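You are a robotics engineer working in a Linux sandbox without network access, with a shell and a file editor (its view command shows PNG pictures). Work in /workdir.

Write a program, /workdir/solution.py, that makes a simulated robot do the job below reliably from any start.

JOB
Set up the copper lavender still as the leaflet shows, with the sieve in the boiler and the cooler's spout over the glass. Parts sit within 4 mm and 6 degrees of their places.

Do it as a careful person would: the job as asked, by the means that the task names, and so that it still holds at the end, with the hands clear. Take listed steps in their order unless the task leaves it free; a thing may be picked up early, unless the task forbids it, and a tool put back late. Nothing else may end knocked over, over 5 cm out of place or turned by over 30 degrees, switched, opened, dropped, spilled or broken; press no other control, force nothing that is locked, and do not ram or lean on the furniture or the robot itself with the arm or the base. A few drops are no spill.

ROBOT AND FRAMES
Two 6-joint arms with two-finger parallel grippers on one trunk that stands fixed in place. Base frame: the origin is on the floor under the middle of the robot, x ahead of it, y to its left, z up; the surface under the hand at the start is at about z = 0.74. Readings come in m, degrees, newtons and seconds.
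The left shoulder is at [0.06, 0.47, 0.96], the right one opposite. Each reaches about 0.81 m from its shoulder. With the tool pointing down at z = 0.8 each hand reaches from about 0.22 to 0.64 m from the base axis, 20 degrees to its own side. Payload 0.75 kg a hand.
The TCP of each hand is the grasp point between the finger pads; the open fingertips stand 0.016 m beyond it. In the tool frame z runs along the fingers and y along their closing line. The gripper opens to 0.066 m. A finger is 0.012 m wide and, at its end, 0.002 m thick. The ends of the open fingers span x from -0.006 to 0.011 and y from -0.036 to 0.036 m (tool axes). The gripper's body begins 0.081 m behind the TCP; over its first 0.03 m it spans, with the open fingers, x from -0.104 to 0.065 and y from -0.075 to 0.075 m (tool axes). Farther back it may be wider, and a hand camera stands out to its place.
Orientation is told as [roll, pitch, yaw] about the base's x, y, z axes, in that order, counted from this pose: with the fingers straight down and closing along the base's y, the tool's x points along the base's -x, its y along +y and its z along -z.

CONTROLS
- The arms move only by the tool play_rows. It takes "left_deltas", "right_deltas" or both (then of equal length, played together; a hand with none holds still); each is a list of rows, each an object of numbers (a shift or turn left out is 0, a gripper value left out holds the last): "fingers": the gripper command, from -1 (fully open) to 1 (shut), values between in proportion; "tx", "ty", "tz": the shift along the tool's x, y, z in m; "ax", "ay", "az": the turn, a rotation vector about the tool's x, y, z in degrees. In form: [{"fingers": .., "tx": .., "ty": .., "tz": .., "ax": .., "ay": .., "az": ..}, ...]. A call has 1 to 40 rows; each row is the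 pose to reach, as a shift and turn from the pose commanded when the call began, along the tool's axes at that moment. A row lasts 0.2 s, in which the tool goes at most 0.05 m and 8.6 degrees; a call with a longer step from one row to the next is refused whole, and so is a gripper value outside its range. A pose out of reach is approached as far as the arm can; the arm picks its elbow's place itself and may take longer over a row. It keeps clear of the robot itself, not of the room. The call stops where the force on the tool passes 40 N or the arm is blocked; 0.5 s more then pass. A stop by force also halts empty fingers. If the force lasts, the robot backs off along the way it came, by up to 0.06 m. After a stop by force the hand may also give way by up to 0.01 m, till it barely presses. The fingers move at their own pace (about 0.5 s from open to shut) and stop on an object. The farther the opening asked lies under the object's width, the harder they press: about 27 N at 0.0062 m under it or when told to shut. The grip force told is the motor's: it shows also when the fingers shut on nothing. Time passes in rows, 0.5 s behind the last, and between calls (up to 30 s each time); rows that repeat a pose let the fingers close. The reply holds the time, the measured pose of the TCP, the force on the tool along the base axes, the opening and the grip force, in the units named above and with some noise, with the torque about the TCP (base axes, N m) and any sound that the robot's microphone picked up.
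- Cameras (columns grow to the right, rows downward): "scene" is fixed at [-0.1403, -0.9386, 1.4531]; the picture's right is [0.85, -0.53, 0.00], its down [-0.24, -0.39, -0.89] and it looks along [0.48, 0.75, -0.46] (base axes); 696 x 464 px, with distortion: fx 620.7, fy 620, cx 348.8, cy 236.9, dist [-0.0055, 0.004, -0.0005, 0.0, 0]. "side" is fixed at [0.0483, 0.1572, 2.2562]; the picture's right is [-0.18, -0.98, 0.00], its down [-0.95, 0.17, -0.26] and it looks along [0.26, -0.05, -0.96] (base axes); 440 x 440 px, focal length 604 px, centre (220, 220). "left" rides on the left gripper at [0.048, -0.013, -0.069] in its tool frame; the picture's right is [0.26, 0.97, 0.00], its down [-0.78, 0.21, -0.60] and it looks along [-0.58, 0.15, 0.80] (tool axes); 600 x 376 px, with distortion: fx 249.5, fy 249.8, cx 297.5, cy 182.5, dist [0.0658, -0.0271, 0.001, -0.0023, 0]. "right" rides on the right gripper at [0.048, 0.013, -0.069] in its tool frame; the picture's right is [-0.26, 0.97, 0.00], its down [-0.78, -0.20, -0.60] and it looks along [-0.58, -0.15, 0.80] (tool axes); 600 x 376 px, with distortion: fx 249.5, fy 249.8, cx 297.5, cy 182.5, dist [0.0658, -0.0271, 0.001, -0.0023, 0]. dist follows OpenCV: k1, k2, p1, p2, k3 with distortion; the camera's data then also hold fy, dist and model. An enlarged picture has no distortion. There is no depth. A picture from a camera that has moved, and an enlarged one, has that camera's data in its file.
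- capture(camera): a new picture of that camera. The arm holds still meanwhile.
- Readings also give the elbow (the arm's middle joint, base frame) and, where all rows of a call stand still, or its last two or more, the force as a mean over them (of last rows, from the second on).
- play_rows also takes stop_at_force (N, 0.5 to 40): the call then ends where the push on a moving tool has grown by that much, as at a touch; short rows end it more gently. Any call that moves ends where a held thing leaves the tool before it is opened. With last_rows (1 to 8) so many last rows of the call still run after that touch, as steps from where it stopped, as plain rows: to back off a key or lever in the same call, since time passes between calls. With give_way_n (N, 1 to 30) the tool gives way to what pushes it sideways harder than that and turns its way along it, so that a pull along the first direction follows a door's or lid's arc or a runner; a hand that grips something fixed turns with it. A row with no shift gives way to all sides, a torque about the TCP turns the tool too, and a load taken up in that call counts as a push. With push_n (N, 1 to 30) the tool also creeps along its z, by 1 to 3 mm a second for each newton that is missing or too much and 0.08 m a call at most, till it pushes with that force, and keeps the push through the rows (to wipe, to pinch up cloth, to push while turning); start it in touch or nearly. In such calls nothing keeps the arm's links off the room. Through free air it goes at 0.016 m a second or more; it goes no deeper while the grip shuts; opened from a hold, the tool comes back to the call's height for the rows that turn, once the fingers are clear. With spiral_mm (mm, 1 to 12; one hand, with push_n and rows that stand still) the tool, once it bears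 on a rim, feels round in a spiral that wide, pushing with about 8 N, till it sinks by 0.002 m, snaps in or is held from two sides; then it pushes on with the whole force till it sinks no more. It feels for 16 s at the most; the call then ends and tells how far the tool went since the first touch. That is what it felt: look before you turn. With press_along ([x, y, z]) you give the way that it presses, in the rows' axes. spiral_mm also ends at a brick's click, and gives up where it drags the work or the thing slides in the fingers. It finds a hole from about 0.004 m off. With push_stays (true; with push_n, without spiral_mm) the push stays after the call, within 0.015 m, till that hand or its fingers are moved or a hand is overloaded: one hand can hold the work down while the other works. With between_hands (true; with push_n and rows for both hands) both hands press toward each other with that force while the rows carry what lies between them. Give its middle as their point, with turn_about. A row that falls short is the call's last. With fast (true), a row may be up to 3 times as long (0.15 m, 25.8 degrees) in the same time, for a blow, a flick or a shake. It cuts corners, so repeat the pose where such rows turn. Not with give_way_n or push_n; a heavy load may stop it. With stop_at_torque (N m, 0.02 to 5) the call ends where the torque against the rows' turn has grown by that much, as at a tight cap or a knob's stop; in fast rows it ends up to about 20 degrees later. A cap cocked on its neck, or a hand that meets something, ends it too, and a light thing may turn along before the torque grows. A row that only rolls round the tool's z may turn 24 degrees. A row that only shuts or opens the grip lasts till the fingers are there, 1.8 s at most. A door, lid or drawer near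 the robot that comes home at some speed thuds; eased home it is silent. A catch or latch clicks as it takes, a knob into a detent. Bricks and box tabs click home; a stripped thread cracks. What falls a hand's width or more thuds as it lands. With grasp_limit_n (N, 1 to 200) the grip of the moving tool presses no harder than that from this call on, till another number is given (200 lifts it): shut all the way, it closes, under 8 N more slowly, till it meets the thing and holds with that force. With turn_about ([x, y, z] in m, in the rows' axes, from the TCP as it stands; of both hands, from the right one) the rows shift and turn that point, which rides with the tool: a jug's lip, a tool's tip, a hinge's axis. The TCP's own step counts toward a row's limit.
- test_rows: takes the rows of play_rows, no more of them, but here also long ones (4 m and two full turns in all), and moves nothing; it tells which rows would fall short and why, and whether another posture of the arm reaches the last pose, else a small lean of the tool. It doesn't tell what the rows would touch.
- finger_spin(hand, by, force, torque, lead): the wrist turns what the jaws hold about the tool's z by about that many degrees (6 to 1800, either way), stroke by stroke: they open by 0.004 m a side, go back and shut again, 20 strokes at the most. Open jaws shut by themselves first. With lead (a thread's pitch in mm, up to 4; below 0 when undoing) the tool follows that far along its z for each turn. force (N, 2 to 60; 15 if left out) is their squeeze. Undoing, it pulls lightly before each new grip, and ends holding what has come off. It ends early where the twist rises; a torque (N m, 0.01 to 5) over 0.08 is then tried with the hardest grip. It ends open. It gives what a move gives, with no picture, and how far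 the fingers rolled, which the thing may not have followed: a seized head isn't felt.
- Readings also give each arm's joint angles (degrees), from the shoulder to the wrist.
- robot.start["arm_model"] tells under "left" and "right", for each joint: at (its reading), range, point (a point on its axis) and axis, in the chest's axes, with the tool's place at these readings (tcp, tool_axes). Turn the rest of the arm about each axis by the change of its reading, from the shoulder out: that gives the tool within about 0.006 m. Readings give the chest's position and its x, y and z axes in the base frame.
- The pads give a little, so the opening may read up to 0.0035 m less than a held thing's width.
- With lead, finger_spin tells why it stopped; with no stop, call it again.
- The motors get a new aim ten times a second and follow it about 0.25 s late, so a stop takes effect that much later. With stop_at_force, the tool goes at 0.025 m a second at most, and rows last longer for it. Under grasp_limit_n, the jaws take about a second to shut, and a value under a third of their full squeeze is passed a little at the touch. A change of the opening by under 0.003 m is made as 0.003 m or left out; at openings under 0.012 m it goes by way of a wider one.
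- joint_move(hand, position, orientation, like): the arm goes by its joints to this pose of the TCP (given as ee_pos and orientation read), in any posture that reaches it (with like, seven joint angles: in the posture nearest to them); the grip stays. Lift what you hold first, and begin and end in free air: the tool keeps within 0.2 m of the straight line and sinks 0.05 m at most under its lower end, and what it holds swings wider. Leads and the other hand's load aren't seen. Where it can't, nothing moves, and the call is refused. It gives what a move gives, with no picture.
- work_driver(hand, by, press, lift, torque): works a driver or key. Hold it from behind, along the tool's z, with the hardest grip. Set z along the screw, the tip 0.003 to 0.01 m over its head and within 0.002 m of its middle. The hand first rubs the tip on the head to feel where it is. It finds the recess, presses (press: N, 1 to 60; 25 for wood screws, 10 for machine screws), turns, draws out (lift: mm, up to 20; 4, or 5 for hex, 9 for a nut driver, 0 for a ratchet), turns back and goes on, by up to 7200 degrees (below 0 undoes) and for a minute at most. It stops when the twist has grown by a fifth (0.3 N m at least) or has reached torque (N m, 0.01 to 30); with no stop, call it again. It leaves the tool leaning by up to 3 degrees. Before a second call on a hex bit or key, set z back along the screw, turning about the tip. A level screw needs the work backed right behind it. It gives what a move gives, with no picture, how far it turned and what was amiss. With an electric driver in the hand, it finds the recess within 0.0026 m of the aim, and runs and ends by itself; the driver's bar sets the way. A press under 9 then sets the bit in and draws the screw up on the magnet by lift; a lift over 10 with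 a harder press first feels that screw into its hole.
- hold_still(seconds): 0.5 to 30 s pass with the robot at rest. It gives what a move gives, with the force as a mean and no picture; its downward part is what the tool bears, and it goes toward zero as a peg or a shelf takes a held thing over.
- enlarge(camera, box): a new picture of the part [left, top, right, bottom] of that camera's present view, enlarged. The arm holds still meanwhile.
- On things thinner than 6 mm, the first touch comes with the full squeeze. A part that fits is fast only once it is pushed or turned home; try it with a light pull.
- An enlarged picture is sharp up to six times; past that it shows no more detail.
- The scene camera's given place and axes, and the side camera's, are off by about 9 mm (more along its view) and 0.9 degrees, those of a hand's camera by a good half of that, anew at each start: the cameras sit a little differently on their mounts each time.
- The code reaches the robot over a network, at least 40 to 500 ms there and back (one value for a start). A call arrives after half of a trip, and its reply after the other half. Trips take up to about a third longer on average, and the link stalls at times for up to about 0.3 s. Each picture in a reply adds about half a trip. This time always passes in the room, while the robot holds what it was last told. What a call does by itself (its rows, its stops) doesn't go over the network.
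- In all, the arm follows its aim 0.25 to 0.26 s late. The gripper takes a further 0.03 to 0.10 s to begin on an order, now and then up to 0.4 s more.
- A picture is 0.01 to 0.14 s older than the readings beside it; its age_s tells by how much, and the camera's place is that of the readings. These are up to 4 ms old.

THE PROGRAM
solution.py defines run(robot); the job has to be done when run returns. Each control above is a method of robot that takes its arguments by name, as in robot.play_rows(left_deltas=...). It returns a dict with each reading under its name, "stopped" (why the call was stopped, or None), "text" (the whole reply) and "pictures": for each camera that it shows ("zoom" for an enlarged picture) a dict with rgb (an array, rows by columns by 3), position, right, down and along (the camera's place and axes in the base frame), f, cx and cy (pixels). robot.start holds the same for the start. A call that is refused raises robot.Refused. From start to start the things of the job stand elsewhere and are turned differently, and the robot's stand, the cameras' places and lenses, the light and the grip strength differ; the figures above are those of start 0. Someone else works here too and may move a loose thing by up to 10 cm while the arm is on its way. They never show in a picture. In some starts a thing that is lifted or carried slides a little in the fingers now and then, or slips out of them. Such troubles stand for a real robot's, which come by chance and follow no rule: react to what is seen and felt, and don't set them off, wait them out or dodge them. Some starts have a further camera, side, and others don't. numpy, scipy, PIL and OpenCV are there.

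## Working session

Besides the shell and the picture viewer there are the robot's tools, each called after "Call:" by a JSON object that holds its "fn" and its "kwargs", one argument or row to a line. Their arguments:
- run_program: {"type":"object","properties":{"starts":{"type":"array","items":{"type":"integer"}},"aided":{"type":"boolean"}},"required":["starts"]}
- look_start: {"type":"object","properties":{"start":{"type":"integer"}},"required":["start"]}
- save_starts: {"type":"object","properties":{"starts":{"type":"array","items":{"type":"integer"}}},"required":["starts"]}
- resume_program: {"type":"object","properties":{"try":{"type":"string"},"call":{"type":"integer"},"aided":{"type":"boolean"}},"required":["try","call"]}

Start 0 reads:
t: 0.0
left_ee_pos: [0.3179, 0.7254, 1.0458]
left_orientation: [-1.1, 1.1, 0.1]
left_contact_force: [-0.2, 0.1, -0.7]
left_torque: [-0.01, 0.0, 0.0]
left_gripper_width: 0.066
left_grasp_force: 0.1
left_joint angles: [-44.7, 1.8, 0.0, 90.6, -0.1, 89.2, -44.6]
left_elbow: [0.1091, 0.5181, 1.2579]
right_ee_pos: [0.2743, -0.0888, 1.0807]
right_orientation: [-0.7, 0.4, 0.2]
right_contact_force: [0.9, -0.8, -0.1]
right_torque: [-0.03, 0.01, 0.01]
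right_gripper_width: 0.066
right_grasp_force: 0.0
right_joint angles: [60.6, 17.0, 0.0, 63.2, 0.1, 100.6, 60.4]
right_elbow: [0.131, -0.3439, 1.2291]
chest position: [-0.0, -0.0001, 0.9598]
chest axes: [[1.0, 0.0, 0.0], [0.0, 1.0, 0.0], [0.0, 0.0, 1.0]]
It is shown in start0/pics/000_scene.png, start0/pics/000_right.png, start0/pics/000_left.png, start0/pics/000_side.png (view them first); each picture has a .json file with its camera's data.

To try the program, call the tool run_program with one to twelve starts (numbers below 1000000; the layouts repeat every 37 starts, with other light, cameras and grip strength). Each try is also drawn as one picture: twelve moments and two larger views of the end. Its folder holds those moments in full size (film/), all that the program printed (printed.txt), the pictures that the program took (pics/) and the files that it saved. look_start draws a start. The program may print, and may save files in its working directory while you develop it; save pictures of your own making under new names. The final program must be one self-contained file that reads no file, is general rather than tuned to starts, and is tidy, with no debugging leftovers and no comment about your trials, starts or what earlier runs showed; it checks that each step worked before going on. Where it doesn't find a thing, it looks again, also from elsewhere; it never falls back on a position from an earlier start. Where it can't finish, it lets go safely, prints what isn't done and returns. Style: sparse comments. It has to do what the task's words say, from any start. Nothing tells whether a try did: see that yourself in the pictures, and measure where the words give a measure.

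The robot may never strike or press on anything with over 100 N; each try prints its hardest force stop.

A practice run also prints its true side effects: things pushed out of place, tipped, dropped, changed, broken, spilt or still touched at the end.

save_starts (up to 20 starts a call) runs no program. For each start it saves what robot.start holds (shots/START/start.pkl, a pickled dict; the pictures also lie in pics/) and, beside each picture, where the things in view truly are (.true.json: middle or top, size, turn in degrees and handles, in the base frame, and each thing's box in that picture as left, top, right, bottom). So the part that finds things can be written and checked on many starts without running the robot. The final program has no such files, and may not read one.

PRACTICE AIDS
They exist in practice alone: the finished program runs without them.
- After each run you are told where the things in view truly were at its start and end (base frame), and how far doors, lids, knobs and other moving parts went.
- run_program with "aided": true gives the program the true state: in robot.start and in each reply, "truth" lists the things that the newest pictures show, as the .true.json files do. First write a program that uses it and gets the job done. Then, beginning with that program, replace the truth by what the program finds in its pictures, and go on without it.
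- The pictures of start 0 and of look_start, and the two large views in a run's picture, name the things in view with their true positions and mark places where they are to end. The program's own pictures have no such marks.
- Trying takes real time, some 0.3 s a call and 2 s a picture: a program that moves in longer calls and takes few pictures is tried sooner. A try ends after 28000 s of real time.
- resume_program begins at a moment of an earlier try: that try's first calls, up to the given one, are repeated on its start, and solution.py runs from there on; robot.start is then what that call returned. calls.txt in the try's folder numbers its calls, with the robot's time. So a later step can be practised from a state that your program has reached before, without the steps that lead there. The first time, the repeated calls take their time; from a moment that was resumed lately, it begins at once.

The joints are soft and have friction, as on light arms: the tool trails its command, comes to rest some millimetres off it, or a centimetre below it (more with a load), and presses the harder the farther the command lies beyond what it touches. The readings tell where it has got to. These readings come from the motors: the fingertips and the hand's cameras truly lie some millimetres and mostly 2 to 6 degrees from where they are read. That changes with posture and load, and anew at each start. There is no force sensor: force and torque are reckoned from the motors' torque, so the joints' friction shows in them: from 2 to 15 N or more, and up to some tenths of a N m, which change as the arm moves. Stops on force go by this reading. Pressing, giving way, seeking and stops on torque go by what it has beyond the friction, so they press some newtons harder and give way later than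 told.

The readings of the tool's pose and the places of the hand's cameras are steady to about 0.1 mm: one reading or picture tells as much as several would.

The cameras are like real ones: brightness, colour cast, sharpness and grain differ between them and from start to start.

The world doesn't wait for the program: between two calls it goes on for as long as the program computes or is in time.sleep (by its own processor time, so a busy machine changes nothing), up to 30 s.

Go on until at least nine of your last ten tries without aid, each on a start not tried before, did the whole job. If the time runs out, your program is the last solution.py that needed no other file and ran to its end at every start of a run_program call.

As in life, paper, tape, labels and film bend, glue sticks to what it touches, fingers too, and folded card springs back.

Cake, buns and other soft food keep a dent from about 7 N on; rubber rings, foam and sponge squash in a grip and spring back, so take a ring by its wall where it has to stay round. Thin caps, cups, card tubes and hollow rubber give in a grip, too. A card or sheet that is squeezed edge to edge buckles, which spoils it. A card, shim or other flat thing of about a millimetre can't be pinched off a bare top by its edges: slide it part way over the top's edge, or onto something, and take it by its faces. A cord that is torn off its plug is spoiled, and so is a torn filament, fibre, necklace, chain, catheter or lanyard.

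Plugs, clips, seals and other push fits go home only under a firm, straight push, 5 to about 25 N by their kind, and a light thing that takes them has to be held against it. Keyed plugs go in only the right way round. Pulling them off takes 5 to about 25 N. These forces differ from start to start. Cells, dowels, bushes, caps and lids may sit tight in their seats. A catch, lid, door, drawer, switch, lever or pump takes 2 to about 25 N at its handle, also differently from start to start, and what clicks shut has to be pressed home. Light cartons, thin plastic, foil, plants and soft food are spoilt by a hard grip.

```bash
cd /workdir; ls -laR . | head -60; cat start0/pics/*.json; nproc; free -g; python3 -c "import numpy, scipy, cv2, PIL; print(numpy.__version__, scipy.__version__, cv2.__version__, PIL.__version__)"; python3 --version
```

```text
.:
total 16
drwxr-xr-x  4 agent agent 4096 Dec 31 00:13 .
drwxr-xr-x 22 root  root  4096 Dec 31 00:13 ..
drwxr-xr-x  2 agent agent 4096 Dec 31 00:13 pics
drwxr-xr-x  3 agent agent 4096 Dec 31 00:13 start0

./pics:
total 8
drwxr-xr-x 2 agent agent 4096 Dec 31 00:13 .
drwxr-xr-x 4 agent agent 4096 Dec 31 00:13 ..

./start0:
total 12
drwxr-xr-x 3 agent agent 4096 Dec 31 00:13 .
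drwxr-xr-x 4 agent agent 4096 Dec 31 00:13 ..
drwxr-xr-x 2 agent agent 4096 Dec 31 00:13 pics

./start0/pics:
total 1500
drwxr-xr-x 2 agent agent   4096 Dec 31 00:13 .
drwxr-xr-x 3 agent agent   4096 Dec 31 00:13 ..
-rw-r--r-- 1 agent agent    277 Jan  1  1970 000_left.json
-rw-r--r-- 1 agent agent 352853 Jan  1  1970 000_left.png
-rw-r--r-- 1 agent agent    276 Jan  1  1970 000_right.json
-rw-r--r-- 1 agent agent 330993 Jan  1  1970 000_right.png
-rw-r--r-- 1 agent agent    273 Jan  1  1970 000_scene.json
-rw-r--r-- 1 agent agent 495666 Jan  1  1970 000_scene.png
-rw-r--r-- 1 agent agent    199 Jan  1  1970 000_side.json
-rw-r--r-- 1 agent agent 320017 Jan  1  1970 000_side.png
{"position": [0.2719, 0.7137, 1.1173], "right": [-0.2609, 0.9653, -0.0122], "down": [0.7865, 0.2199, 0.5772], "along": [0.5598, 0.1409, -0.8165], "f": 249.5, "cx": 297.5, "cy": 182.5, "fy": 249.8, "dist": [0.0658, -0.0271, 0.001, -0.0023, 0], "model": "radial", "age_s": 0.094}{"position": [0.228, -0.0768, 1.1505], "right": [0.25, 0.9681, -0.0137], "down": [0.7815, -0.1934, 0.5932], "along": [0.5716, -0.1591, -0.8049], "f": 249.5, "cx": 297.5, "cy": 182.5, "fy": 249.8, "dist": [0.0658, -0.0271, 0.001, -0.0023, 0], "model": "radial", "age_s": 0.091}{"position": [-0.1403, -0.9386, 1.4531], "right": [0.8457, -0.5336, 0.0], "down": [-0.2429, -0.385, -0.8904], "along": [0.4751, 0.753, -0.4552], "f": 620.7, "cx": 348.8, "cy": 236.9, "fy": 620.0, "dist": [-0.0055, 0.004, -0.0005, 0.0, 0], "model": "radial", "age_s": 0.088}{"position": [0.0483, 0.1572, 2.2562], "right": [-0.1793, -0.9838, 0.0], "down": [-0.9488, 0.1729, -0.2644], "along": [0.2602, -0.0474, -0.9644], "f": 604.4, "cx": 220.0, "cy": 220.0, "age_s": 0.093}2
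               total        used        free      shared  buff/cache   available
Mem:               3           0           3           0           0           3
Swap:              0           0           0
2.3.5 1.16.1 4.12.0 12.3.0
Python 3.13.15
```

View /workdir/start0/pics/000_scene.png

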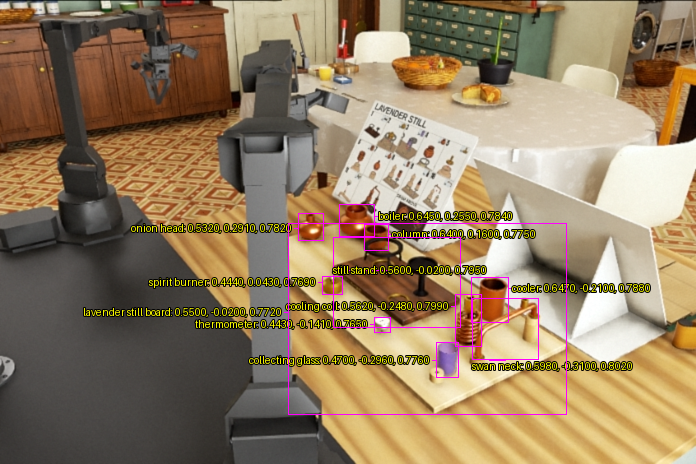

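View /workdir/start0/pics/000_right.png

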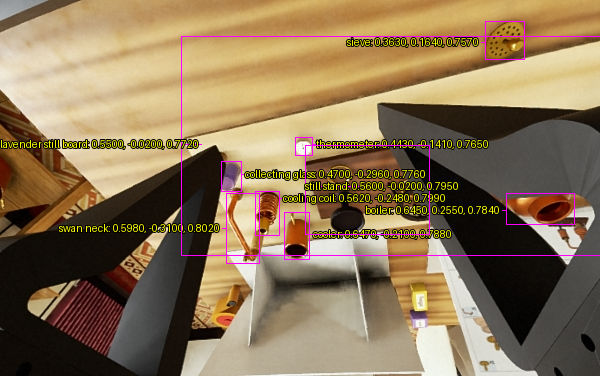

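View /workdir/start0/pics/000_left.png

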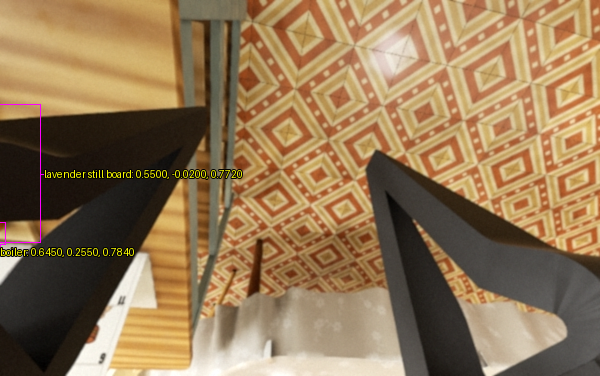

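View /workdir/start0/pics/000_side.png

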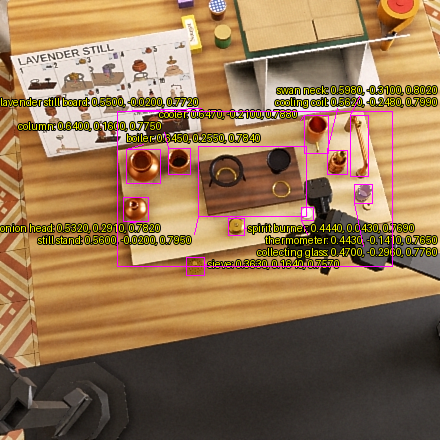

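Call:
{"fn": "save_starts", "kwargs": {
  "starts": [0,1,2,3,4,5,6,7,8,9,10,11,12,13,14,15,16,17,18,19]
}}

```text
shots/0: start.pkl, pics/000_scene.true.json, pics/000_right.true.json, pics/000_left.true.json, pics/000_side.true.json
shots/1: start.pkl, pics/000_scene.true.json, pics/000_right.true.json, pics/000_left.true.json, pics/000_side.true.json
shots/2: start.pkl, pics/000_scene.true.json, pics/000_right.true.json, pics/000_left.true.json, pics/000_side.true.json
shots/3: start.pkl, pics/000_scene.true.json, pics/000_right.true.json, pics/000_left.true.json, pics/000_side.true.json
shots/4: start.pkl, pics/000_scene.true.json, pics/000_right.true.json, pics/000_left.true.json, pics/000_side.true.json
shots/5: start.pkl, pics/000_scene.true.json, pics/000_right.true.json, pics/000_left.true.json, pics/000_side.true.json
shots/6: start.pkl, pics/000_scene.true.json, pics/000_right.true.json, pics/000_left.true.json, pics/000_side.true.json
shots/7: start.pkl, pics/000_scene.true.json, pics/000_right.true.json, pics/000_left.true.json, pics/000_side.true.json
shots/8: start.pkl, pics/000_scene.true.json, pics/000_right.true.json, pics/000_left.true.json, pics/000_side.true.json
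shots/9: start.pkl, pics/000_scene.true.json, pics/000_right.true.json, pics/000_left.true.json, pics/000_side.true.json
shots/10: start.pkl, pics/000_scene.true.json, pics/000_right.true.json, pics/000_left.true.json, pics/000_side.true.json
shots/11: start.pkl, pics/000_scene.true.json, pics/000_right.true.json, pics/000_left.true.json, pics/000_side.true.json
shots/12: start.pkl, pics/000_scene.true.json, pics/000_right.true.json, pics/000_left.true.json, pics/000_side.true.json
shots/13: start.pkl, pics/000_scene.true.json, pics/000_right.true.json, pics/000_left.true.json, pics/000_side.true.json
shots/14: start.pkl, pics/000_scene.true.json, pics/000_right.true.json, pics/000_left.true.json, pics/000_side.true.json
shots/15: start.pkl, pics/000_scene.true.json, pics/000_right.true.json, pics/000_left.true.json, pics/000_side.true.json
shots/16: start.pkl, pics/000_scene.true.json, pics/000_right.true.json, pics/000_left.true.json, pics/000_side.true.json
shots/17: start.pkl, pics/000_scene.true.json, pics/000_right.true.json, pics/000_left.true.json, pics/000_side.true.json
shots/18: start.pkl, pics/000_scene.true.json, pics/000_right.true.json, pics/000_left.true.json, pics/000_side.true.json
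shots/19: start.pkl, pics/000_scene.true.json, pics/000_right.true.json, pics/000_left.true.json, pics/000_side.true.json
```

Call:
{"fn": "save_starts", "kwargs": {
  "starts": [20,21,22,23,24,25,26,27,28,29,30,31,32,33,34,35,36,37,38,39]
}}

```text
shots/20: start.pkl, pics/000_scene.true.json, pics/000_right.true.json, pics/000_left.true.json, pics/000_side.true.json
shots/21: start.pkl, pics/000_scene.true.json, pics/000_right.true.json, pics/000_left.true.json, pics/000_side.true.json
shots/22: start.pkl, pics/000_scene.true.json, pics/000_right.true.json, pics/000_left.true.json, pics/000_side.true.json
shots/23: start.pkl, pics/000_scene.true.json, pics/000_right.true.json, pics/000_left.true.json, pics/000_side.true.json
shots/24: start.pkl, pics/000_scene.true.json, pics/000_right.true.json, pics/000_left.true.json, pics/000_side.true.json
shots/25: start.pkl, pics/000_scene.true.json, pics/000_right.true.json, pics/000_left.true.json, pics/000_side.true.json
shots/26: start.pkl, pics/000_scene.true.json, pics/000_right.true.json, pics/000_left.true.json, pics/000_side.true.json
shots/27: start.pkl, pics/000_scene.true.json, pics/000_right.true.json, pics/000_left.true.json, pics/000_side.true.json
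shots/28: start.pkl, pics/000_scene.true.json, pics/000_right.true.json, pics/000_left.true.json, pics/000_side.true.json
shots/29: start.pkl, pics/000_scene.true.json, pics/000_right.true.json, pics/000_left.true.json, pics/000_side.true.json
shots/30: start.pkl, pics/000_scene.true.json, pics/000_right.true.json, pics/000_left.true.json, pics/000_side.true.json
shots/31: start.pkl, pics/000_scene.true.json, pics/000_right.true.json, pics/000_left.true.json, pics/000_side.true.json
shots/32: start.pkl, pics/000_scene.true.json, pics/000_right.true.json, pics/000_left.true.json, pics/000_side.true.json
shots/33: start.pkl, pics/000_scene.true.json, pics/000_right.true.json, pics/000_left.true.json, pics/000_side.true.json
shots/34: start.pkl, pics/000_scene.true.json, pics/000_right.true.json, pics/000_left.true.json, pics/000_side.true.json
shots/35: start.pkl, pics/000_scene.true.json, pics/000_right.true.json, pics/000_left.true.json, pics/000_side.true.json
shots/36: start.pkl, pics/000_scene.true.json, pics/000_right.true.json, pics/000_left.true.json, pics/000_side.true.json
shots/37: start.pkl, pics/000_scene.true.json, pics/000_right.true.json, pics/000_left.true.json, pics/000_side.true.json
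shots/38: start.pkl, pics/000_scene.true.json, pics/000_right.true.json, pics/000_left.true.json, pics/000_side.true.json
shots/39: start.pkl, pics/000_scene.true.json, pics/000_right.true.json, pics/000_left.true.json, pics/000_side.true.json
```

```bash
cd /workdir; ls shots/0 shots/0/pics; cat shots/0/pics/000_side.true.json; echo; python3 -c "
import pickle
s=pickle.load(open('shots/0/start.pkl','rb'))
for k,v in s.items():
    if k=='pictures':
        for c,p in v.items(): print(c,{a:(b if a!='rgb' else b.shape) for a,b in p.items()})
    else: print(k,':',v)
"
```

```text
shots/0:
pics
start.pkl

shots/0/pics:
000_left.json
000_left.png
000_left.true.json
000_right.json
000_right.png
000_right.true.json
000_scene.json
000_scene.png
000_scene.true.json
000_side.json
000_side.png
000_side.true.json
{"time_s": 0.0, "things": [{"name": "spirit burner", "centre": [0.444, 0.043, 0.769], "size": [0.042, 0.042, 0.034], "yaw": -78.0, "tilt": 0, "foot_top_z": [0.752, 0.786], "box": [228, 218, 244, 235]}, {"name": "boiler", "centre": [0.645, 0.255, 0.784], "size": [0.088, 0.088, 0.064], "yaw": -90.0, "tilt": 0, "foot_top_z": [0.752, 0.816], "box": [126, 149, 160, 183]}, {"name": "sieve", "centre": [0.363, 0.164, 0.757], "size": [0.046, 0.046, 0.034], "yaw": -142.0, "tilt": 0, "foot_top_z": [0.74, 0.774], "box": [186, 257, 204, 275]}, {"name": "column", "centre": [0.64, 0.16, 0.775], "size": [0.056, 0.055, 0.046], "yaw": 109.0, "tilt": 0, "foot_top_z": [0.752, 0.798], "box": [168, 148, 190, 174]}, {"name": "onion head", "centre": [0.532, 0.291, 0.782], "size": [0.063, 0.061, 0.06], "yaw": 179.0, "tilt": 0, "foot_top_z": [0.752, 0.812], "box": [123, 197, 148, 221]}, {"name": "cooler", "centre": [0.647, -0.21, 0.788], "size": [0.053, 0.078, 0.072], "yaw": -90.0, "tilt": 0, "foot_top_z":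 [0.752, 0.824], "box": [304, 115, 328, 153]}, {"name": "cooling coil", "centre": [0.562, -0.248, 0.799], "size": [0.043, 0.043, 0.094], "yaw": 35.0, "tilt": 0, "foot_top_z": [0.752, 0.846], "box": [327, 150, 347, 174]}, {"name": "swan neck", "centre": [0.598, -0.31, 0.802], "size": [0.153, 0.018, 0.096], "yaw": -180.0, "tilt": 0, "foot_top_z": [0.754, 0.85], "box": [350, 115, 368, 176]}, {"name": "thermometer", "centre": [0.443, -0.141, 0.765], "size": [0.03, 0.03, 0.026], "yaw": -46.0, "tilt": 0, "foot_top_z": [0.752, 0.778], "box": [301, 207, 313, 220]}, {"name": "collecting glass", "centre": [0.47, -0.296, 0.776], "size": [0.036, 0.036, 0.048], "yaw": -168.0, "tilt": 0, "foot_top_z": [0.752, 0.8], "box": [354, 184, 372, 203]}, {"name": "still stand", "centre": [0.56, -0.02, 0.795], "size": [0.26, 0.15, 0.087], "yaw": -90.0, "tilt": 0, "foot_top_z": [0.752, 0.839], "box": [198, 146, 306, 216]}, {"name": "lavender still board", "centre": [0.55, -0.02, 0.772], "size": [0.68, 0.32, 0.064], "yaw": -90.0, "tilt": 0, "foot_top_z": [0.74, 0.804], "box": [117, 111, 392, 266]}]}
stopped : None
text : t: 0.0
left_ee_pos: [0.3179, 0.7254, 1.0458]
left_orientation: [-1.1, 1.1, 0.1]
left_contact_force: [-0.2, 0.1, -0.7]
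left_torque: [-0.01, 0.0, 0.0]
left_gripper_width: 0.066
left_grasp_force: 0.1
left_joint angles: [-44.7, 1.8, 0.0, 90.6, -0.1, 89.2, -44.6]
left_elbow: [0.1091, 0.5181, 1.2579]
right_ee_pos: [0.2743, -0.0888, 1.0807]
right_orientation: [-0.7, 0.4, 0.2]
right_contact_force: [0.9, -0.8, -0.1]
right_torque: [-0.03, 0.01, 0.01]
right_gripper_width: 0.066
right_grasp_force: 0.0
right_joint angles: [60.6, 17.0, 0.0, 63.2, 0.1, 100.6, 60.4]
right_elbow: [0.131, -0.3439, 1.2291]
chest position: [-0.0, -0.0001, 0.9598]
chest axes: [[1.0, 0.0, 0.0], [0.0, 1.0, 0.0], [0.0, 0.0, 1.0]]
t : 0.0
left_ee_pos : [0.3179, 0.7254, 1.0458]
left_orientation : [-1.1, 1.1, 0.1]
left_contact_force : [-0.2, 0.1, -0.7]
left_torque : [-0.01, 0.0, 0.0]
left_gripper_width : 0.066
left_grasp_force : 0.1
left_joint angles : [-44.7, 1.8, 0.0, 90.6, -0.1, 89.2, -44.6]
left_elbow : [0.1091, 0.5181, 1.2579]
right_ee_pos : [0.2743, -0.0888, 1.0807]
right_orientation : [-0.7, 0.4, 0.2]
right_contact_force : [0.9, -0.8, -0.1]
right_torque : [-0.03, 0.01, 0.01]
right_gripper_width : 0.066
right_grasp_force : 0.0
right_joint angles : [60.6, 17.0, 0.0, 63.2, 0.1, 100.6, 60.4]
right_elbow : [0.131, -0.3439, 1.2291]
chest position : [-0.0, -0.0001, 0.9598]
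chest axes : [[1.0, 0.0, 0.0], [0.0, 1.0, 0.0], [0.0, 0.0, 1.0]]
scene {'position': array([-0.1403, -0.9386,  1.4531]), 'right': array([ 0.8457, -0.5336,  0.    ]), 'down': array([-0.2429, -0.385 , -0.8904]), 'along': array([ 0.4751,  0.753 , -0.4552]), 'f': 620.7, 'cx': 348.8, 'cy': 236.9, 'fy': 620.0, 'dist': array([-0.0055,  0.004 , -0.0005,  0.    ,  0.    ]), 'model': 'radial', 'age_s': 0.088, 'rgb': (464, 696, 3)}
right {'position': array([ 0.228 , -0.0768,  1.1505]), 'right': array([ 0.25  ,  0.9681, -0.0137]), 'down': array([ 0.7815, -0.1934,  0.5932]), 'along': array([ 0.5716, -0.1591, -0.8049]), 'f': 249.5, 'cx': 297.5, 'cy': 182.5, 'fy': 249.8, 'dist': array([ 0.0658, -0.0271,  0.001 , -0.0023,  0.    ]), 'model': 'radial', 'age_s': 0.091, 'rgb': (376, 600, 3)}
left {'position': array([0.2719, 0.7137, 1.1173]), 'right': array([-0.2609,  0.9653, -0.0122]), 'down': array([0.7865, 0.2199, 0.5772]), 'along': array([ 0.5598,  0.1409, -0.8165]), 'f': 249.5, 'cx': 297.5, 'cy': 182.5, 'fy': 249.8, 'dist': array([ 0.0658, -0.0271,  0.001 , -0.0023,  0.    ]), 'model': 'radial', 'age_s': 0.094, 'rgb': (376, 600, 3)}
side {'position': array([0.0483, 0.1572, 2.2562]), 'right': array([-0.1793, -0.9838,  0.    ]), 'down': array([-0.9488,  0.1729, -0.2644]), 'along': array([ 0.2602, -0.0474, -0.9644]), 'f': 604.4, 'cx': 220.0, 'cy': 220.0, 'age_s': 0.093, 'rgb': (440, 440, 3)}
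arm_model : {'left': {'at': [-44.69, 1.76, 0.0, 90.64, -0.07, 89.17, -44.59], 'range': [[-175.0, 175.0], [-104.0, 70.0], [0.0, 0.0], [2.0, 178.0], [-175.0, 175.0], [-105.0, 126.0], [-175.0, 175.0]], 'point': [[0.06, 0.47, -0.048], [0.06, 0.47, 0.0], [0.06, 0.47, 0.0], [0.1089, 0.5183, 0.298], [0.2509, 0.6589, 0.2897], [0.3219, 0.7292, 0.2855], [0.3198, 0.7272, 0.1808]], 'axis': [[0.0, 0.0, -1.0], [-0.7033, 0.7109, 0.0], [0.0, 0.0, 0.0], [-0.7033, 0.7109, 0.0], [-0.7102, -0.7027, 0.0419], [-0.7033, 0.7109, 0.0012], [0.0203, 0.0185, 0.9996]], 'slides': [False, False, False, False, False, False, False], 'tcp': [0.318, 0.7255, 0.0858], 'tool_axes': [[-0.9998, -0.0025, 0.0196], [-0.0028, 0.9998, -0.0184], [-0.0195, -0.0185, -0.9996]]}, 'right': {'at': [60.63, 17.0, 0.0, 63.22, 0.05, 100.63, 60.37], 'range': [[-175.0, 175.0], [-104.0, 70.0], [0.0, 0.0], [2.0, 178.0], [-175.0, 175.0], [-105.0, 126.0], [-175.0, 175.0]], 'point': [[0.06, -0.47, -0.0481], [0.06, -0.47, 0.0], [0.06, -0.47, 0.0], [0.1309, -0.3439, 0.2695], [0.2276, -0.1721, 0.3034], [0.2759, -0.0863, 0.3204], [0.2751, -0.0876, 0.2157]], 'axis': [[0.0, 0.0, 1.0], [-0.8715, 0.4904, 0.0], [0.0, 0.0, 0.0], [-0.8715, 0.4904, 0.0], [0.4833, 0.8589, 0.1697], [-0.8716, 0.4903, 0.0009], [-0.0081, -0.0126, -0.9999]], 'slides': [False, False, False, False, False, False, False], 'tcp': [0.2744, -0.0888, 0.1207], 'tool_axes': [[-1.0, -0.0039, 0.0074], [-0.004, 0.9999, -0.0126], [-0.0073, -0.0126, -0.9999]]}}
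```

```bash
cd /workdir; mkdir -p tools view; cat > tools/truth.py <<'E'
import json,glob,pickle,numpy as np
def truth(s):
    d={}
    for c in ['side','scene','left','right']:
        try: j=json.load(open(f'/workdir/shots/{s}/pics/000_{c}.true.json'))
        except Exception: continue
        for t in j['things']: d.setdefault(t['name'],t)
    return d
def start(s): return pickle.load(open(f'/workdir/shots/{s}/start.pkl','rb'))
E
python3 - <<'E'
import sys; sys.path.insert(0,'/workdir/tools')
from truth import *
for s in range(40):
    d=truth(s); st=start(s)
    print(s, list(st['pictures']), 'L',st['left_ee_pos'],'R',st['right_ee_pos'], 'chest',st['chest position'], 'scene', st['pictures']['scene']['position'], st['pictures']['scene']['f'], st['pictures']['left']['f'])
for s in range(8):
    d=truth(s)
    print(s)
    for n,t in d.items(): print('   ',n,t['centre'],t['size'],t['yaw'],t['tilt'],t['foot_top_z'],{k:v for k,v in t.items() if k not in('name','centre','size','yaw','tilt','foot_top_z','box')})
E
```

```text
0 ['scene', 'right', 'left', 'side'] L [0.3179, 0.7254, 1.0458] R [0.2743, -0.0888, 1.0807] chest [-0.0, -0.0001, 0.9598] scene [-0.1403 -0.9386  1.4531] 620.7 249.5
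1 ['scene', 'right', 'left', 'side'] L [0.2782, 0.0757, 1.0579] R [0.3238, -0.1412, 1.0527] chest [0.0, -0.0002, 0.9602] scene [0.1953 0.8696 1.2351] 605.1 249.5
2 ['scene', 'right', 'left', 'side'] L [0.3201, 0.148, 1.0578] R [0.3155, -0.7252, 0.9609] chest [-0.0001, 0.0, 0.96] scene [-0.7426  1.1489  1.549 ] 620.7 249.5
3 ['scene', 'right', 'left', 'side'] L [0.3448, 0.0717, 1.0373] R [0.376, -0.2665, 1.0758] chest [0.0001, 0.0001, 0.9599] scene [ 0.0958 -0.8714  1.1862] 620.7 249.5
4 ['scene', 'right', 'left', 'side'] L [0.3412, 0.2414, 1.084] R [0.3535, -0.6827, 1.0351] chest [0.0001, 0.0001, 0.9602] scene [0.0439 0.8378 1.1532] 620.7 249.5
5 ['scene', 'right', 'left', 'side'] L [0.3788, 0.1753, 0.9914] R [0.3453, -0.6908, 0.9605] chest [0.0001, -0.0, 0.9599] scene [0.1547 1.2848 1.1827] 620.7 249.5
6 ['scene', 'right', 'left', 'side'] L [0.3607, 0.2106, 1.0209] R [0.319, -0.1512, 1.0261] chest [-0.0, -0.0001, 0.96] scene [ 0.0652 -0.7936  1.2658] 599.6 249.5
7 ['scene', 'right', 'left', 'side'] L [0.3311, 0.1216, 1.0249] R [0.3123, -0.1655, 1.0981] chest [-0.0001, 0.0001, 0.96] scene [0.0974 0.8427 1.1887] 620.7 249.5
8 ['scene', 'right', 'left', 'side'] L [0.3187, 0.1534, 1.0184] R [0.3252, -0.1368, 0.9897] chest [-0.0001, 0.0002, 0.9602] scene [0.1389 0.9299 1.0994] 571.0 249.5
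9 ['scene', 'right', 'left', 'side'] L [0.3938, 0.2405, 1.0147] R [0.2758, -0.086, 1.058] chest [-0.0001, 0.0001, 0.9599] scene [-0.208  -0.5281  1.1686] 620.7 249.5
10 ['scene', 'right', 'left', 'side'] L [0.2746, 0.0901, 1.0878] R [0.3257, -0.7164, 1.0248] chest [-0.0, 0.0, 0.96] scene [0.3247 0.8592 1.3595] 608.6 249.5
11 ['scene', 'right', 'left', 'side'] L [0.3537, 0.2226, 1.0151] R [0.397, -0.1247, 0.9674] chest [-0.0001, -0.0, 0.9601] scene [0.1149 1.2061 1.364 ] 620.7 249.5
12 ['scene', 'right', 'left', 'side'] L [0.4003, 0.2624, 1.0337] R [0.3453, -0.07, 1.0216] chest [0.0002, -0.0001, 0.9598] scene [0.0488 1.3144 1.2095] 620.7 249.5
13 ['scene', 'right', 'left', 'side'] L [0.3284, 0.1286, 0.9887] R [0.333, -0.7098, 1.0507] chest [-0.0, 0.0001, 0.9601] scene [0.1746 1.2259 1.4413] 620.7 249.5
14 ['scene', 'right', 'left', 'side'] L [0.3192, 0.1516, 1.0295] R [0.3504, -0.6838, 0.9596] chest [0.0001, -0.0001, 0.9599] scene [0.0506 0.8252 1.2289] 620.7 249.5
15 ['scene', 'right', 'left', 'side'] L [0.2825, 0.0577, 1.0515] R [0.3807, -0.1689, 0.9684] chest [-0.0001, 0.0001, 0.9601] scene [0.337  0.8717 1.1759] 571.1 249.5
16 ['scene', 'right', 'left', 'side'] L [0.2689, 0.1067, 1.0777] R [0.3607, -0.2103, 1.049] chest [-0.0, -0.0001, 0.9601] scene [0.1477 0.8162 1.2441] 590.1 249.5
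17 ['scene', 'right', 'left', 'side'] L [0.3412, 0.6999, 1.0469] R [0.31, -0.1698, 1.0631] chest [0.0002, 0.0, 0.9599] scene [0.1463 1.1098 1.1001] 620.7 249.5
18 ['scene', 'right', 'left', 'side'] L [0.3956, 0.1303, 0.9676] R [0.3597, -0.2124, 1.0527] chest [-0.0001, -0.0, 0.9599] scene [ 0.0047 -1.1553  1.2456] 620.7 249.5
19 ['scene', 'right', 'left', 'side'] L [0.3434, 0.0797, 1.0035] R [0.3654, -0.2015, 1.0196] chest [-0.0002, 0.0001, 0.96] scene [ 0.1454 -0.8366  1.107 ] 620.7 249.5
20 ['scene', 'right', 'left', 'side'] L [0.324, 0.1414, 1.0057] R [0.2758, -0.085, 1.0649] chest [0.0, 0.0001, 0.9599] scene [0.1408 0.8307 1.1767] 564.6 249.5
21 ['scene', 'right', 'left', 'side'] L [0.3543, 0.6818, 1.0353] R [0.3153, -0.1596, 1.0306] chest [0.0001, -0.0002, 0.9601] scene [-0.0413 -0.7671  1.215 ] 620.7 249.5
22 ['scene', 'right', 'left', 'side'] L [0.3697, 0.2807, 1.0757] R [0.3737, -0.6474, 0.9604] chest [-0.0001, 0.0001, 0.9601] scene [0.0012 0.8733 1.1878] 620.7 249.5
23 ['scene', 'right', 'left', 'side'] L [0.3352, 0.1089, 1.0004] R [0.4098, -0.2569, 1.0213] chest [0.0, -0.0, 0.9602] scene [0.314  0.965  1.1389] 560.6 249.5
24 ['scene', 'right', 'left', 'side'] L [0.3131, 0.1643, 1.0802] R [0.2633, -0.1192, 1.0874] chest [-0.0, 0.0, 0.96] scene [0.0477 0.8387 1.3264] 620.7 249.5
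25 ['scene', 'right', 'left', 'side'] L [0.3312, 0.1193, 0.9888] R [0.3165, -0.1572, 1.038] chest [-0.0001, 0.0, 0.9599] scene [0.1421 1.2107 1.3844] 620.7 249.5
26 ['scene', 'right', 'left', 'side'] L [0.261, 0.1239, 1.0792] R [0.2771, -0.0791, 1.0663] chest [-0.0001, -0.0002, 0.96] scene [0.067  0.8926 1.2222] 620.7 249.5
27 ['scene', 'right', 'left', 'side'] L [0.3457, 0.069, 1.0224] R [0.4152, -0.242, 1.008] chest [-0.0, 0.0001, 0.96] scene [0.3028 0.8656 1.2836] 595.1 249.5
28 ['scene', 'right', 'left', 'side'] L [0.3202, 0.7207, 0.981] R [0.3141, -0.1605, 1.0332] chest [-0.0, -0.0, 0.9601] scene [-0.3091 -0.4467  1.2275] 559.7 249.5
29 ['scene', 'right', 'left', 'side'] L [0.3642, 0.2041, 0.9931] R [0.3831, -0.1634, 0.9689] chest [0.0, 0.0001, 0.9601] scene [0.1111 1.2625 1.2546] 620.7 249.5
30 ['scene', 'right', 'left', 'side'] L [0.2642, 0.1176, 1.0856] R [0.3729, -0.1867, 1.022] chest [0.0002, 0.0, 0.9598] scene [0.2182 0.9301 1.0589] 613.0 249.5
31 ['scene', 'right', 'left', 'side'] L [0.3798, 0.1737, 0.9964] R [0.3359, -0.1083, 1.0419] chest [0.0001, 0.0001, 0.9599] scene [0.2455 0.9543 1.1436] 586.3 249.5
32 ['scene', 'right', 'left', 'side'] L [0.3658, 0.2011, 1.019] R [0.3333, -0.1148, 1.0253] chest [-0.0, 0.0002, 0.96] scene [0.2196 1.3761 1.2322] 620.7 249.5
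33 ['scene', 'right', 'left', 'side'] L [0.355, 0.2199, 1.061] R [0.3305, -0.1239, 1.041] chest [0.0001, 0.0, 0.96] scene [ 0.2376 -0.8113  1.0841] 620.7 249.5
34 ['scene', 'right', 'left', 'side'] L [0.2654, 0.1146, 1.0783] R [0.3204, -0.7241, 1.0786] chest [-0.0001, 0.0001, 0.96] scene [0.1642 0.7366 1.3573] 620.0 249.5
35 ['scene', 'right', 'left', 'side'] L [0.3538, 0.6827, 1.0347] R [0.3419, -0.2398, 1.0664] chest [-0.0001, -0.0002, 0.9601] scene [-0.0855  0.9061  1.1835] 620.7 249.5
36 ['scene', 'right', 'left', 'side'] L [0.3411, 0.0899, 0.989] R [0.3645, -0.2804, 1.064] chest [0.0, -0.0001, 0.9601] scene [ 0.2185 -1.0123  1.2568] 598.1 249.5
37 ['scene', 'right', 'left', 'side'] L [0.3184, 0.7255, 1.0686] R [0.3364, -0.1042, 1.0053] chest [0.0001, 0.0, 0.9601] scene [ 0.0673 -1.0263  1.4359] 620.7 249.5
38 ['scene', 'right', 'left', 'side'] L [0.348, 0.6881, 0.9654] R [0.3123, -0.1652, 1.0632] chest [-0.0001, 0.0, 0.9599] scene [ 0.3186 -0.8438  1.0951] 570.1 249.5
39 ['scene', 'right', 'left', 'side'] L [0.3281, 0.1287, 1.0098] R [0.3161, -0.7258, 0.998] chest [-0.0, -0.0001, 0.96] scene [0.3554 0.9024 1.3   ] 580.3 249.5
0
    spirit burner [0.444, 0.043, 0.769] [0.042, 0.042, 0.034] -78.0 0 [0.752, 0.786] {}
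    boiler [0.645, 0.255, 0.784] [0.088, 0.088, 0.064] -90.0 0 [0.752, 0.816] {}
    sieve [0.363, 0.164, 0.757] [0.046, 0.046, 0.034] -142.0 0 [0.74, 0.774] {}
    column [0.64, 0.16, 0.775] [0.056, 0.055, 0.046] 109.0 0 [0.752, 0.798] {}
    onion head [0.532, 0.291, 0.782] [0.063, 0.061, 0.06] 179.0 0 [0.752, 0.812] {}
    cooler [0.647, -0.21, 0.788] [0.053, 0.078, 0.072] -90.0 0 [0.752, 0.824] {}
    cooling coil [0.562, -0.248, 0.799] [0.043, 0.043, 0.094] 35.0 0 [0.752, 0.846] {}
    swan neck [0.598, -0.31, 0.802] [0.153, 0.018, 0.096] -180.0 0 [0.754, 0.85] {}
    thermometer [0.443, -0.141, 0.765] [0.03, 0.03, 0.026] -46.0 0 [0.752, 0.778] {}
    collecting glass [0.47, -0.296, 0.776] [0.036, 0.036, 0.048] -168.0 0 [0.752, 0.8] {}
    still stand [0.56, -0.02, 0.795] [0.26, 0.15, 0.087] -90.0 0 [0.752, 0.839] {}
    lavender still board [0.55, -0.02, 0.772] [0.68, 0.32, 0.064] -90.0 0 [0.74, 0.804] {}
1
    spirit burner [0.379, 0.056, 0.765] [0.042, 0.042, 0.034] 66.0 34 [0.735, 0.795] {}
    boiler [0.645, 0.205, 0.784] [0.088, 0.088, 0.064] -90.0 0 [0.752, 0.816] {}
    sieve [0.401, -0.033, 0.769] [0.046, 0.046, 0.034] 10.0 0 [0.752, 0.786] {}
    column [0.574, 0.115, 0.775] [0.056, 0.055, 0.046] -84.0 0 [0.752, 0.798] {}
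    onion head [0.528, 0.246, 0.782] [0.063, 0.061, 0.06] -58.0 0 [0.752, 0.812] {}
    cooler [0.568, -0.269, 0.788] [0.053, 0.078, 0.072] -36.0 0 [0.752, 0.824] {}
    cooling coil [0.683, -0.159, 0.799] [0.043, 0.043, 0.094] 146.0 0 [0.752, 0.846] {}
    swan neck [0.598, -0.36, 0.802] [0.153, 0.018, 0.096] -180.0 0 [0.754, 0.85] {}
    thermometer [0.386, -0.343, 0.753] [0.03, 0.03, 0.026] -115.0 0 [0.74, 0.766] {}
    collecting glass [0.34, -0.248, 0.764] [0.036, 0.036, 0.048] 97.0 0 [0.74, 0.788] {}
    still stand [0.56, -0.07, 0.795] [0.26, 0.15, 0.087] -90.0 0 [0.752, 0.839] {}
    lavender still board [0.55, -0.07, 0.772] [0.68, 0.32, 0.064] -90.0 0 [0.74, 0.804] {}
2
    spirit burner [0.395, -0.065, 0.769] [0.042, 0.042, 0.034] 28.0 0 [0.752, 0.786] {}
    boiler [0.624, 0.34, 0.779] [0.088, 0.088, 0.064] -23.0 17 [0.732, 0.827] {}
    sieve [0.407, 0.037, 0.769] [0.046, 0.046, 0.034] 93.0 0 [0.752, 0.786] {}
    column [0.405, 0.378, 0.768] [0.056, 0.055, 0.046] 1.0 90 [0.733, 0.803] {}
    onion head [0.522, 0.403, 0.764] [0.063, 0.061, 0.06] -71.0 121 [0.717, 0.812] {}
    cooler [0.647, -0.21, 0.788] [0.053, 0.078, 0.072] -90.0 0 [0.752, 0.824] {}
    cooling coil [0.545, -0.21, 0.799] [0.043, 0.043, 0.094] -90.0 0 [0.752, 0.846] {}
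    swan neck [0.598, -0.31, 0.802] [0.153, 0.018, 0.096] -180.0 0 [0.754, 0.85] {}
    thermometer [0.337, -0.159, 0.753] [0.03, 0.03, 0.026] 83.0 0 [0.74, 0.766] {}
    collecting glass [0.462, -0.255, 0.776] [0.036, 0.036, 0.048] 102.0 0 [0.752, 0.8] {}
    still stand [0.56, -0.02, 0.795] [0.26, 0.15, 0.087] -90.0 0 [0.752, 0.839] {}
    lavender still board [0.55, -0.02, 0.772] [0.68, 0.32, 0.064] -90.0 0 [0.74, 0.804] {}
3
    spirit burner [0.363, -0.041, 0.757] [0.042, 0.042, 0.034] 42.0 0 [0.74, 0.774] {}
    boiler [0.655, 0.123, 0.784] [0.088, 0.088, 0.064] -32.0 0 [0.752, 0.816] {}
    sieve [0.377, 0.072, 0.765] [0.046, 0.046, 0.034] 111.0 26 [0.736, 0.793] {}
    column [0.534, 0.073, 0.775] [0.056, 0.055, 0.046] 101.0 0 [0.752, 0.798] {}
    onion head [0.519, 0.304, 0.765] [0.063, 0.061, 0.06] -141.0 120 [0.712, 0.818] {}
    cooler [0.614, -0.332, 0.788] [0.053, 0.078, 0.072] -178.0 0 [0.752, 0.824] {}
    cooling coil [0.539, -0.321, 0.799] [0.043, 0.043, 0.094] -80.0 0 [0.752, 0.846] {}
    swan neck [0.598, -0.41, 0.802] [0.153, 0.018, 0.096] -180.0 0 [0.754, 0.85] {}
    thermometer [0.4, -0.228, 0.765] [0.03, 0.03, 0.026] -136.0 0 [0.752, 0.778] {}
    collecting glass [0.399, -0.142, 0.776] [0.036, 0.036, 0.048] 55.0 0 [0.752, 0.8] {}
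    still stand [0.56, -0.12, 0.795] [0.26, 0.15, 0.087] -90.0 0 [0.752, 0.839] {}
    lavender still board [0.55, -0.12, 0.772] [0.68, 0.32, 0.064] -90.0 0 [0.74, 0.804] {}
4
    spirit burner [0.516, 0.182, 0.769] [0.042, 0.042, 0.034] 22.0 0 [0.752, 0.786] {}
    boiler [0.652, 0.335, 0.78] [0.088, 0.088, 0.064] 156.0 19 [0.731, 0.83] {}
    sieve [0.452, 0.3, 0.769] [0.046, 0.046, 0.034] 88.0 0 [0.752, 0.786] {}
    column [0.671, 0.168, 0.775] [0.056, 0.055, 0.046] 155.0 0 [0.752, 0.798] {}
    onion head [0.53, 0.255, 0.782] [0.063, 0.061, 0.06] -90.0 0 [0.752, 0.812] {}
    cooler [0.631, -0.22, 0.788] [0.053, 0.078, 0.072] 124.0 0 [0.752, 0.824] {}
    cooling coil [0.525, -0.234, 0.799] [0.043, 0.043, 0.094] 40.0 0 [0.752, 0.846] {}
    swan neck [0.597, -0.31, 0.802] [0.153, 0.018, 0.096] 180.0 0 [0.754, 0.85] {}
    thermometer [0.451, -0.101, 0.765] [0.03, 0.03, 0.026] 131.0 0 [0.752, 0.778] {}
    collecting glass [0.347, -0.252, 0.758] [0.036, 0.036, 0.048] 92.0 90 [0.733, 0.782] {}
5
    spirit burner [0.343, 0.248, 0.757] [0.042, 0.042, 0.034] -131.0 0 [0.74, 0.774] {}
    boiler [0.634, 0.297, 0.784] [0.088, 0.088, 0.064] 81.0 0 [0.752, 0.816] {}
    sieve [0.367, 0.144, 0.757] [0.046, 0.046, 0.034] -105.0 0 [0.74, 0.774] {}
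    column [0.59, 0.163, 0.775] [0.056, 0.055, 0.046] -90.0 0 [0.752, 0.798] {}
    onion head [0.524, 0.294, 0.782] [0.063, 0.061, 0.06] 25.0 0 [0.752, 0.812] {}
    cooler [0.661, -0.242, 0.788] [0.053, 0.078, 0.072] 170.0 0 [0.752, 0.824] {}
    cooling coil [0.545, -0.21, 0.799] [0.043, 0.043, 0.094] -90.0 0 [0.752, 0.846] {}
    swan neck [0.598, -0.31, 0.802] [0.153, 0.018, 0.096] -180.0 0 [0.754, 0.85] {}
    thermometer [0.44, -0.201, 0.765] [0.03, 0.03, 0.026] 55.0 0 [0.752, 0.778] {}
    collecting glass [0.353, -0.232, 0.764] [0.036, 0.036, 0.048] -106.0 0 [0.74, 0.788] {}
    still stand [0.56, -0.02, 0.795] [0.26, 0.15, 0.087] -90.0 0 [0.752, 0.839] {}
    lavender still board [0.55, -0.02, 0.772] [0.68, 0.32, 0.064] -90.0 0 [0.74, 0.804] {}
6
    spirit burner [0.351, 0.021, 0.757] [0.042, 0.042, 0.034] 106.0 0 [0.74, 0.774] {}
    boiler [0.647, 0.305, 0.784] [0.088, 0.088, 0.064] -138.0 0 [0.752, 0.816] {}
    sieve [0.347, 0.096, 0.757] [0.046, 0.046, 0.034] 69.0 0 [0.74, 0.774] {}
    column [0.393, 0.329, 0.769] [0.056, 0.055, 0.046] -20.0 21 [0.734, 0.804] {}
    onion head [0.534, 0.266, 0.782] [0.063, 0.061, 0.06] -105.0 0 [0.752, 0.812] {}
    cooler [0.646, -0.226, 0.788] [0.053, 0.078, 0.072] -96.0 0 [0.752, 0.824] {}
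    cooling coil [0.523, -0.207, 0.799] [0.043, 0.043, 0.094] -78.0 0 [0.752, 0.846] {}
    swan neck [0.597, -0.31, 0.802] [0.153, 0.018, 0.096] 180.0 0 [0.754, 0.85] {}
    thermometer [0.339, -0.082, 0.753] [0.03, 0.03, 0.026] 138.0 0 [0.74, 0.766] {}
    collecting glass [0.359, -0.333, 0.764] [0.036, 0.036, 0.048] -156.0 0 [0.74, 0.788] {}
    still stand [0.56, -0.02, 0.795] [0.26, 0.15, 0.087] -90.0 0 [0.752, 0.839] {}
    lavender still board [0.55, -0.02, 0.772] [0.68, 0.32, 0.064] -90.0 0 [0.74, 0.804] {}
7
    spirit burner [0.442, 0.011, 0.769] [0.042, 0.042, 0.034] 1.0 0 [0.752, 0.786] {}
    boiler [0.656, 0.305, 0.784] [0.088, 0.088, 0.064] -60.0 0 [0.752, 0.816] {}
    sieve [0.401, 0.222, 0.769] [0.046, 0.046, 0.034] 150.0 0 [0.752, 0.786] {}
    column [0.59, 0.163, 0.775] [0.056, 0.055, 0.046] -90.0 0 [0.752, 0.798] {}
    onion head [0.542, 0.268, 0.782] [0.063, 0.061, 0.06] -4.0 0 [0.752, 0.812] {}
    cooler [0.547, -0.423, 0.768] [0.053, 0.078, 0.072] 174.0 90 [0.735, 0.8] {}
    cooling coil [0.569, -0.252, 0.799] [0.043, 0.043, 0.094] -167.0 0 [0.752, 0.846] {}
    swan neck [0.597, -0.31, 0.802] [0.153, 0.018, 0.096] 180.0 0 [0.754, 0.85] {}
    thermometer [0.422, -0.348, 0.765] [0.03, 0.03, 0.026] -75.0 0 [0.752, 0.778] {}
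    collecting glass [0.33, -0.144, 0.757] [0.036, 0.036, 0.048] 93.0 91 [0.732, 0.783] {}
    still stand [0.56, -0.02, 0.795] [0.26, 0.15, 0.087] -90.0 0 [0.752, 0.839] {}
    lavender still board [0.55, -0.02, 0.772] [0.68, 0.32, 0.064] -90.0 0 [0.74, 0.804] {}
```

```bash
cd /workdir; python3 - <<'E'
import sys; sys.path.insert(0,'/workdir/tools')
from truth import *
names=["spirit burner","boiler","sieve","column","onion head","cooler","cooling coil","swan neck","thermometer","collecting glass","still stand"]
print(' '*3+''.join(f'{n[:20]:>22}' for n in names))
for s in range(38):
    d=truth(s)
    b=d['lavender still board']['centre']
    r=f'{s:2d} {b[0]:.2f},{b[1]:+.2f},{d["lavender still board"]["yaw"]:.0f}|'
    for n in names[:-1]:
        if n in d:
            t=d[n]; r+=f' {t["centre"][0]*1000:.0f},{(t["centre"][1]-b[1])*1000:.0f}'+(f'T{t["tilt"]}' if t['tilt']>1 else '')+'|'
        else: r+=' -|'
    print(r, set(d)-set(names)-{'lavender still board'})
E
```

```text
            spirit burner                boiler                 sieve                column            onion head                cooler          cooling coil             swan neck           thermometer      collecting glass           still stand
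 0 0.55,-0.02,-90| 444,63| 645,275| 363,184| 640,180| 532,311| 647,-190| 562,-228| 598,-290| 443,-121| 470,-276| set()
 1 0.55,-0.07,-90| 379,126T34| 645,275| 401,37| 574,185| 528,316| 568,-199| 683,-89| 598,-290| 386,-273| 340,-178| set()
 2 0.55,-0.02,-90| 395,-45| 624,360T17| 407,57| 405,398T90| 522,423T121| 647,-190| 545,-190| 598,-290| 337,-139| 462,-235| set()
 3 0.55,-0.12,-90| 363,79| 655,243| 377,192T26| 534,193| 519,424T120| 614,-212| 539,-201| 598,-290| 400,-108| 399,-22| set()Traceback (most recent call last):
  File "<stdin>", line 7, in <module>
KeyError: 'lavender still board'
```

```bash
cd /workdir; python3 - <<'E'
import sys; sys.path.insert(0,'/workdir/tools')
from truth import *
from PIL import Image
import numpy as np
ims=[]
for s in range(12):
    st=start(s); im=Image.fromarray(st['pictures']['side']['rgb']); ims.append(im); print(s, st['pictures']['side']['position'], st['pictures']['side']['f'], im.size)
W=Image.new('RGB',(440*4,440*3))
for i,im in enumerate(ims): W.paste(im,((i%4)*440,(i//4)*440))
W.save('view/a.png')
E
```

```text
0 [0.0483 0.1572 2.2562] 604.4 (440, 440)
1 [-0.0202  0.0597  2.142 ] 604.4 (440, 440)
2 [0.005  0.1043 2.3009] 604.4 (440, 440)
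3 [0.1372 0.0874 1.8165] 427.7 (440, 440)
4 [ 0.1364 -0.1696  1.9544] 329.3 (440, 440)
5 [ 0.2725 -0.042   2.0308] 483.0 (440, 440)
6 [ 0.0799 -0.0996  2.2025] 604.4 (440, 440)
7 [0.2674 0.1856 1.8718] 369.8 (440, 440)
8 [0.2692 0.0414 1.8728] 378.8 (440, 440)
9 [0.4734 0.1978 1.8922] 355.5 (440, 440)
10 [ 0.2004 -0.0343  1.9949] 571.2 (440, 440)
11 [0.2842 0.0608 1.8573] 488.0 (440, 440)
```

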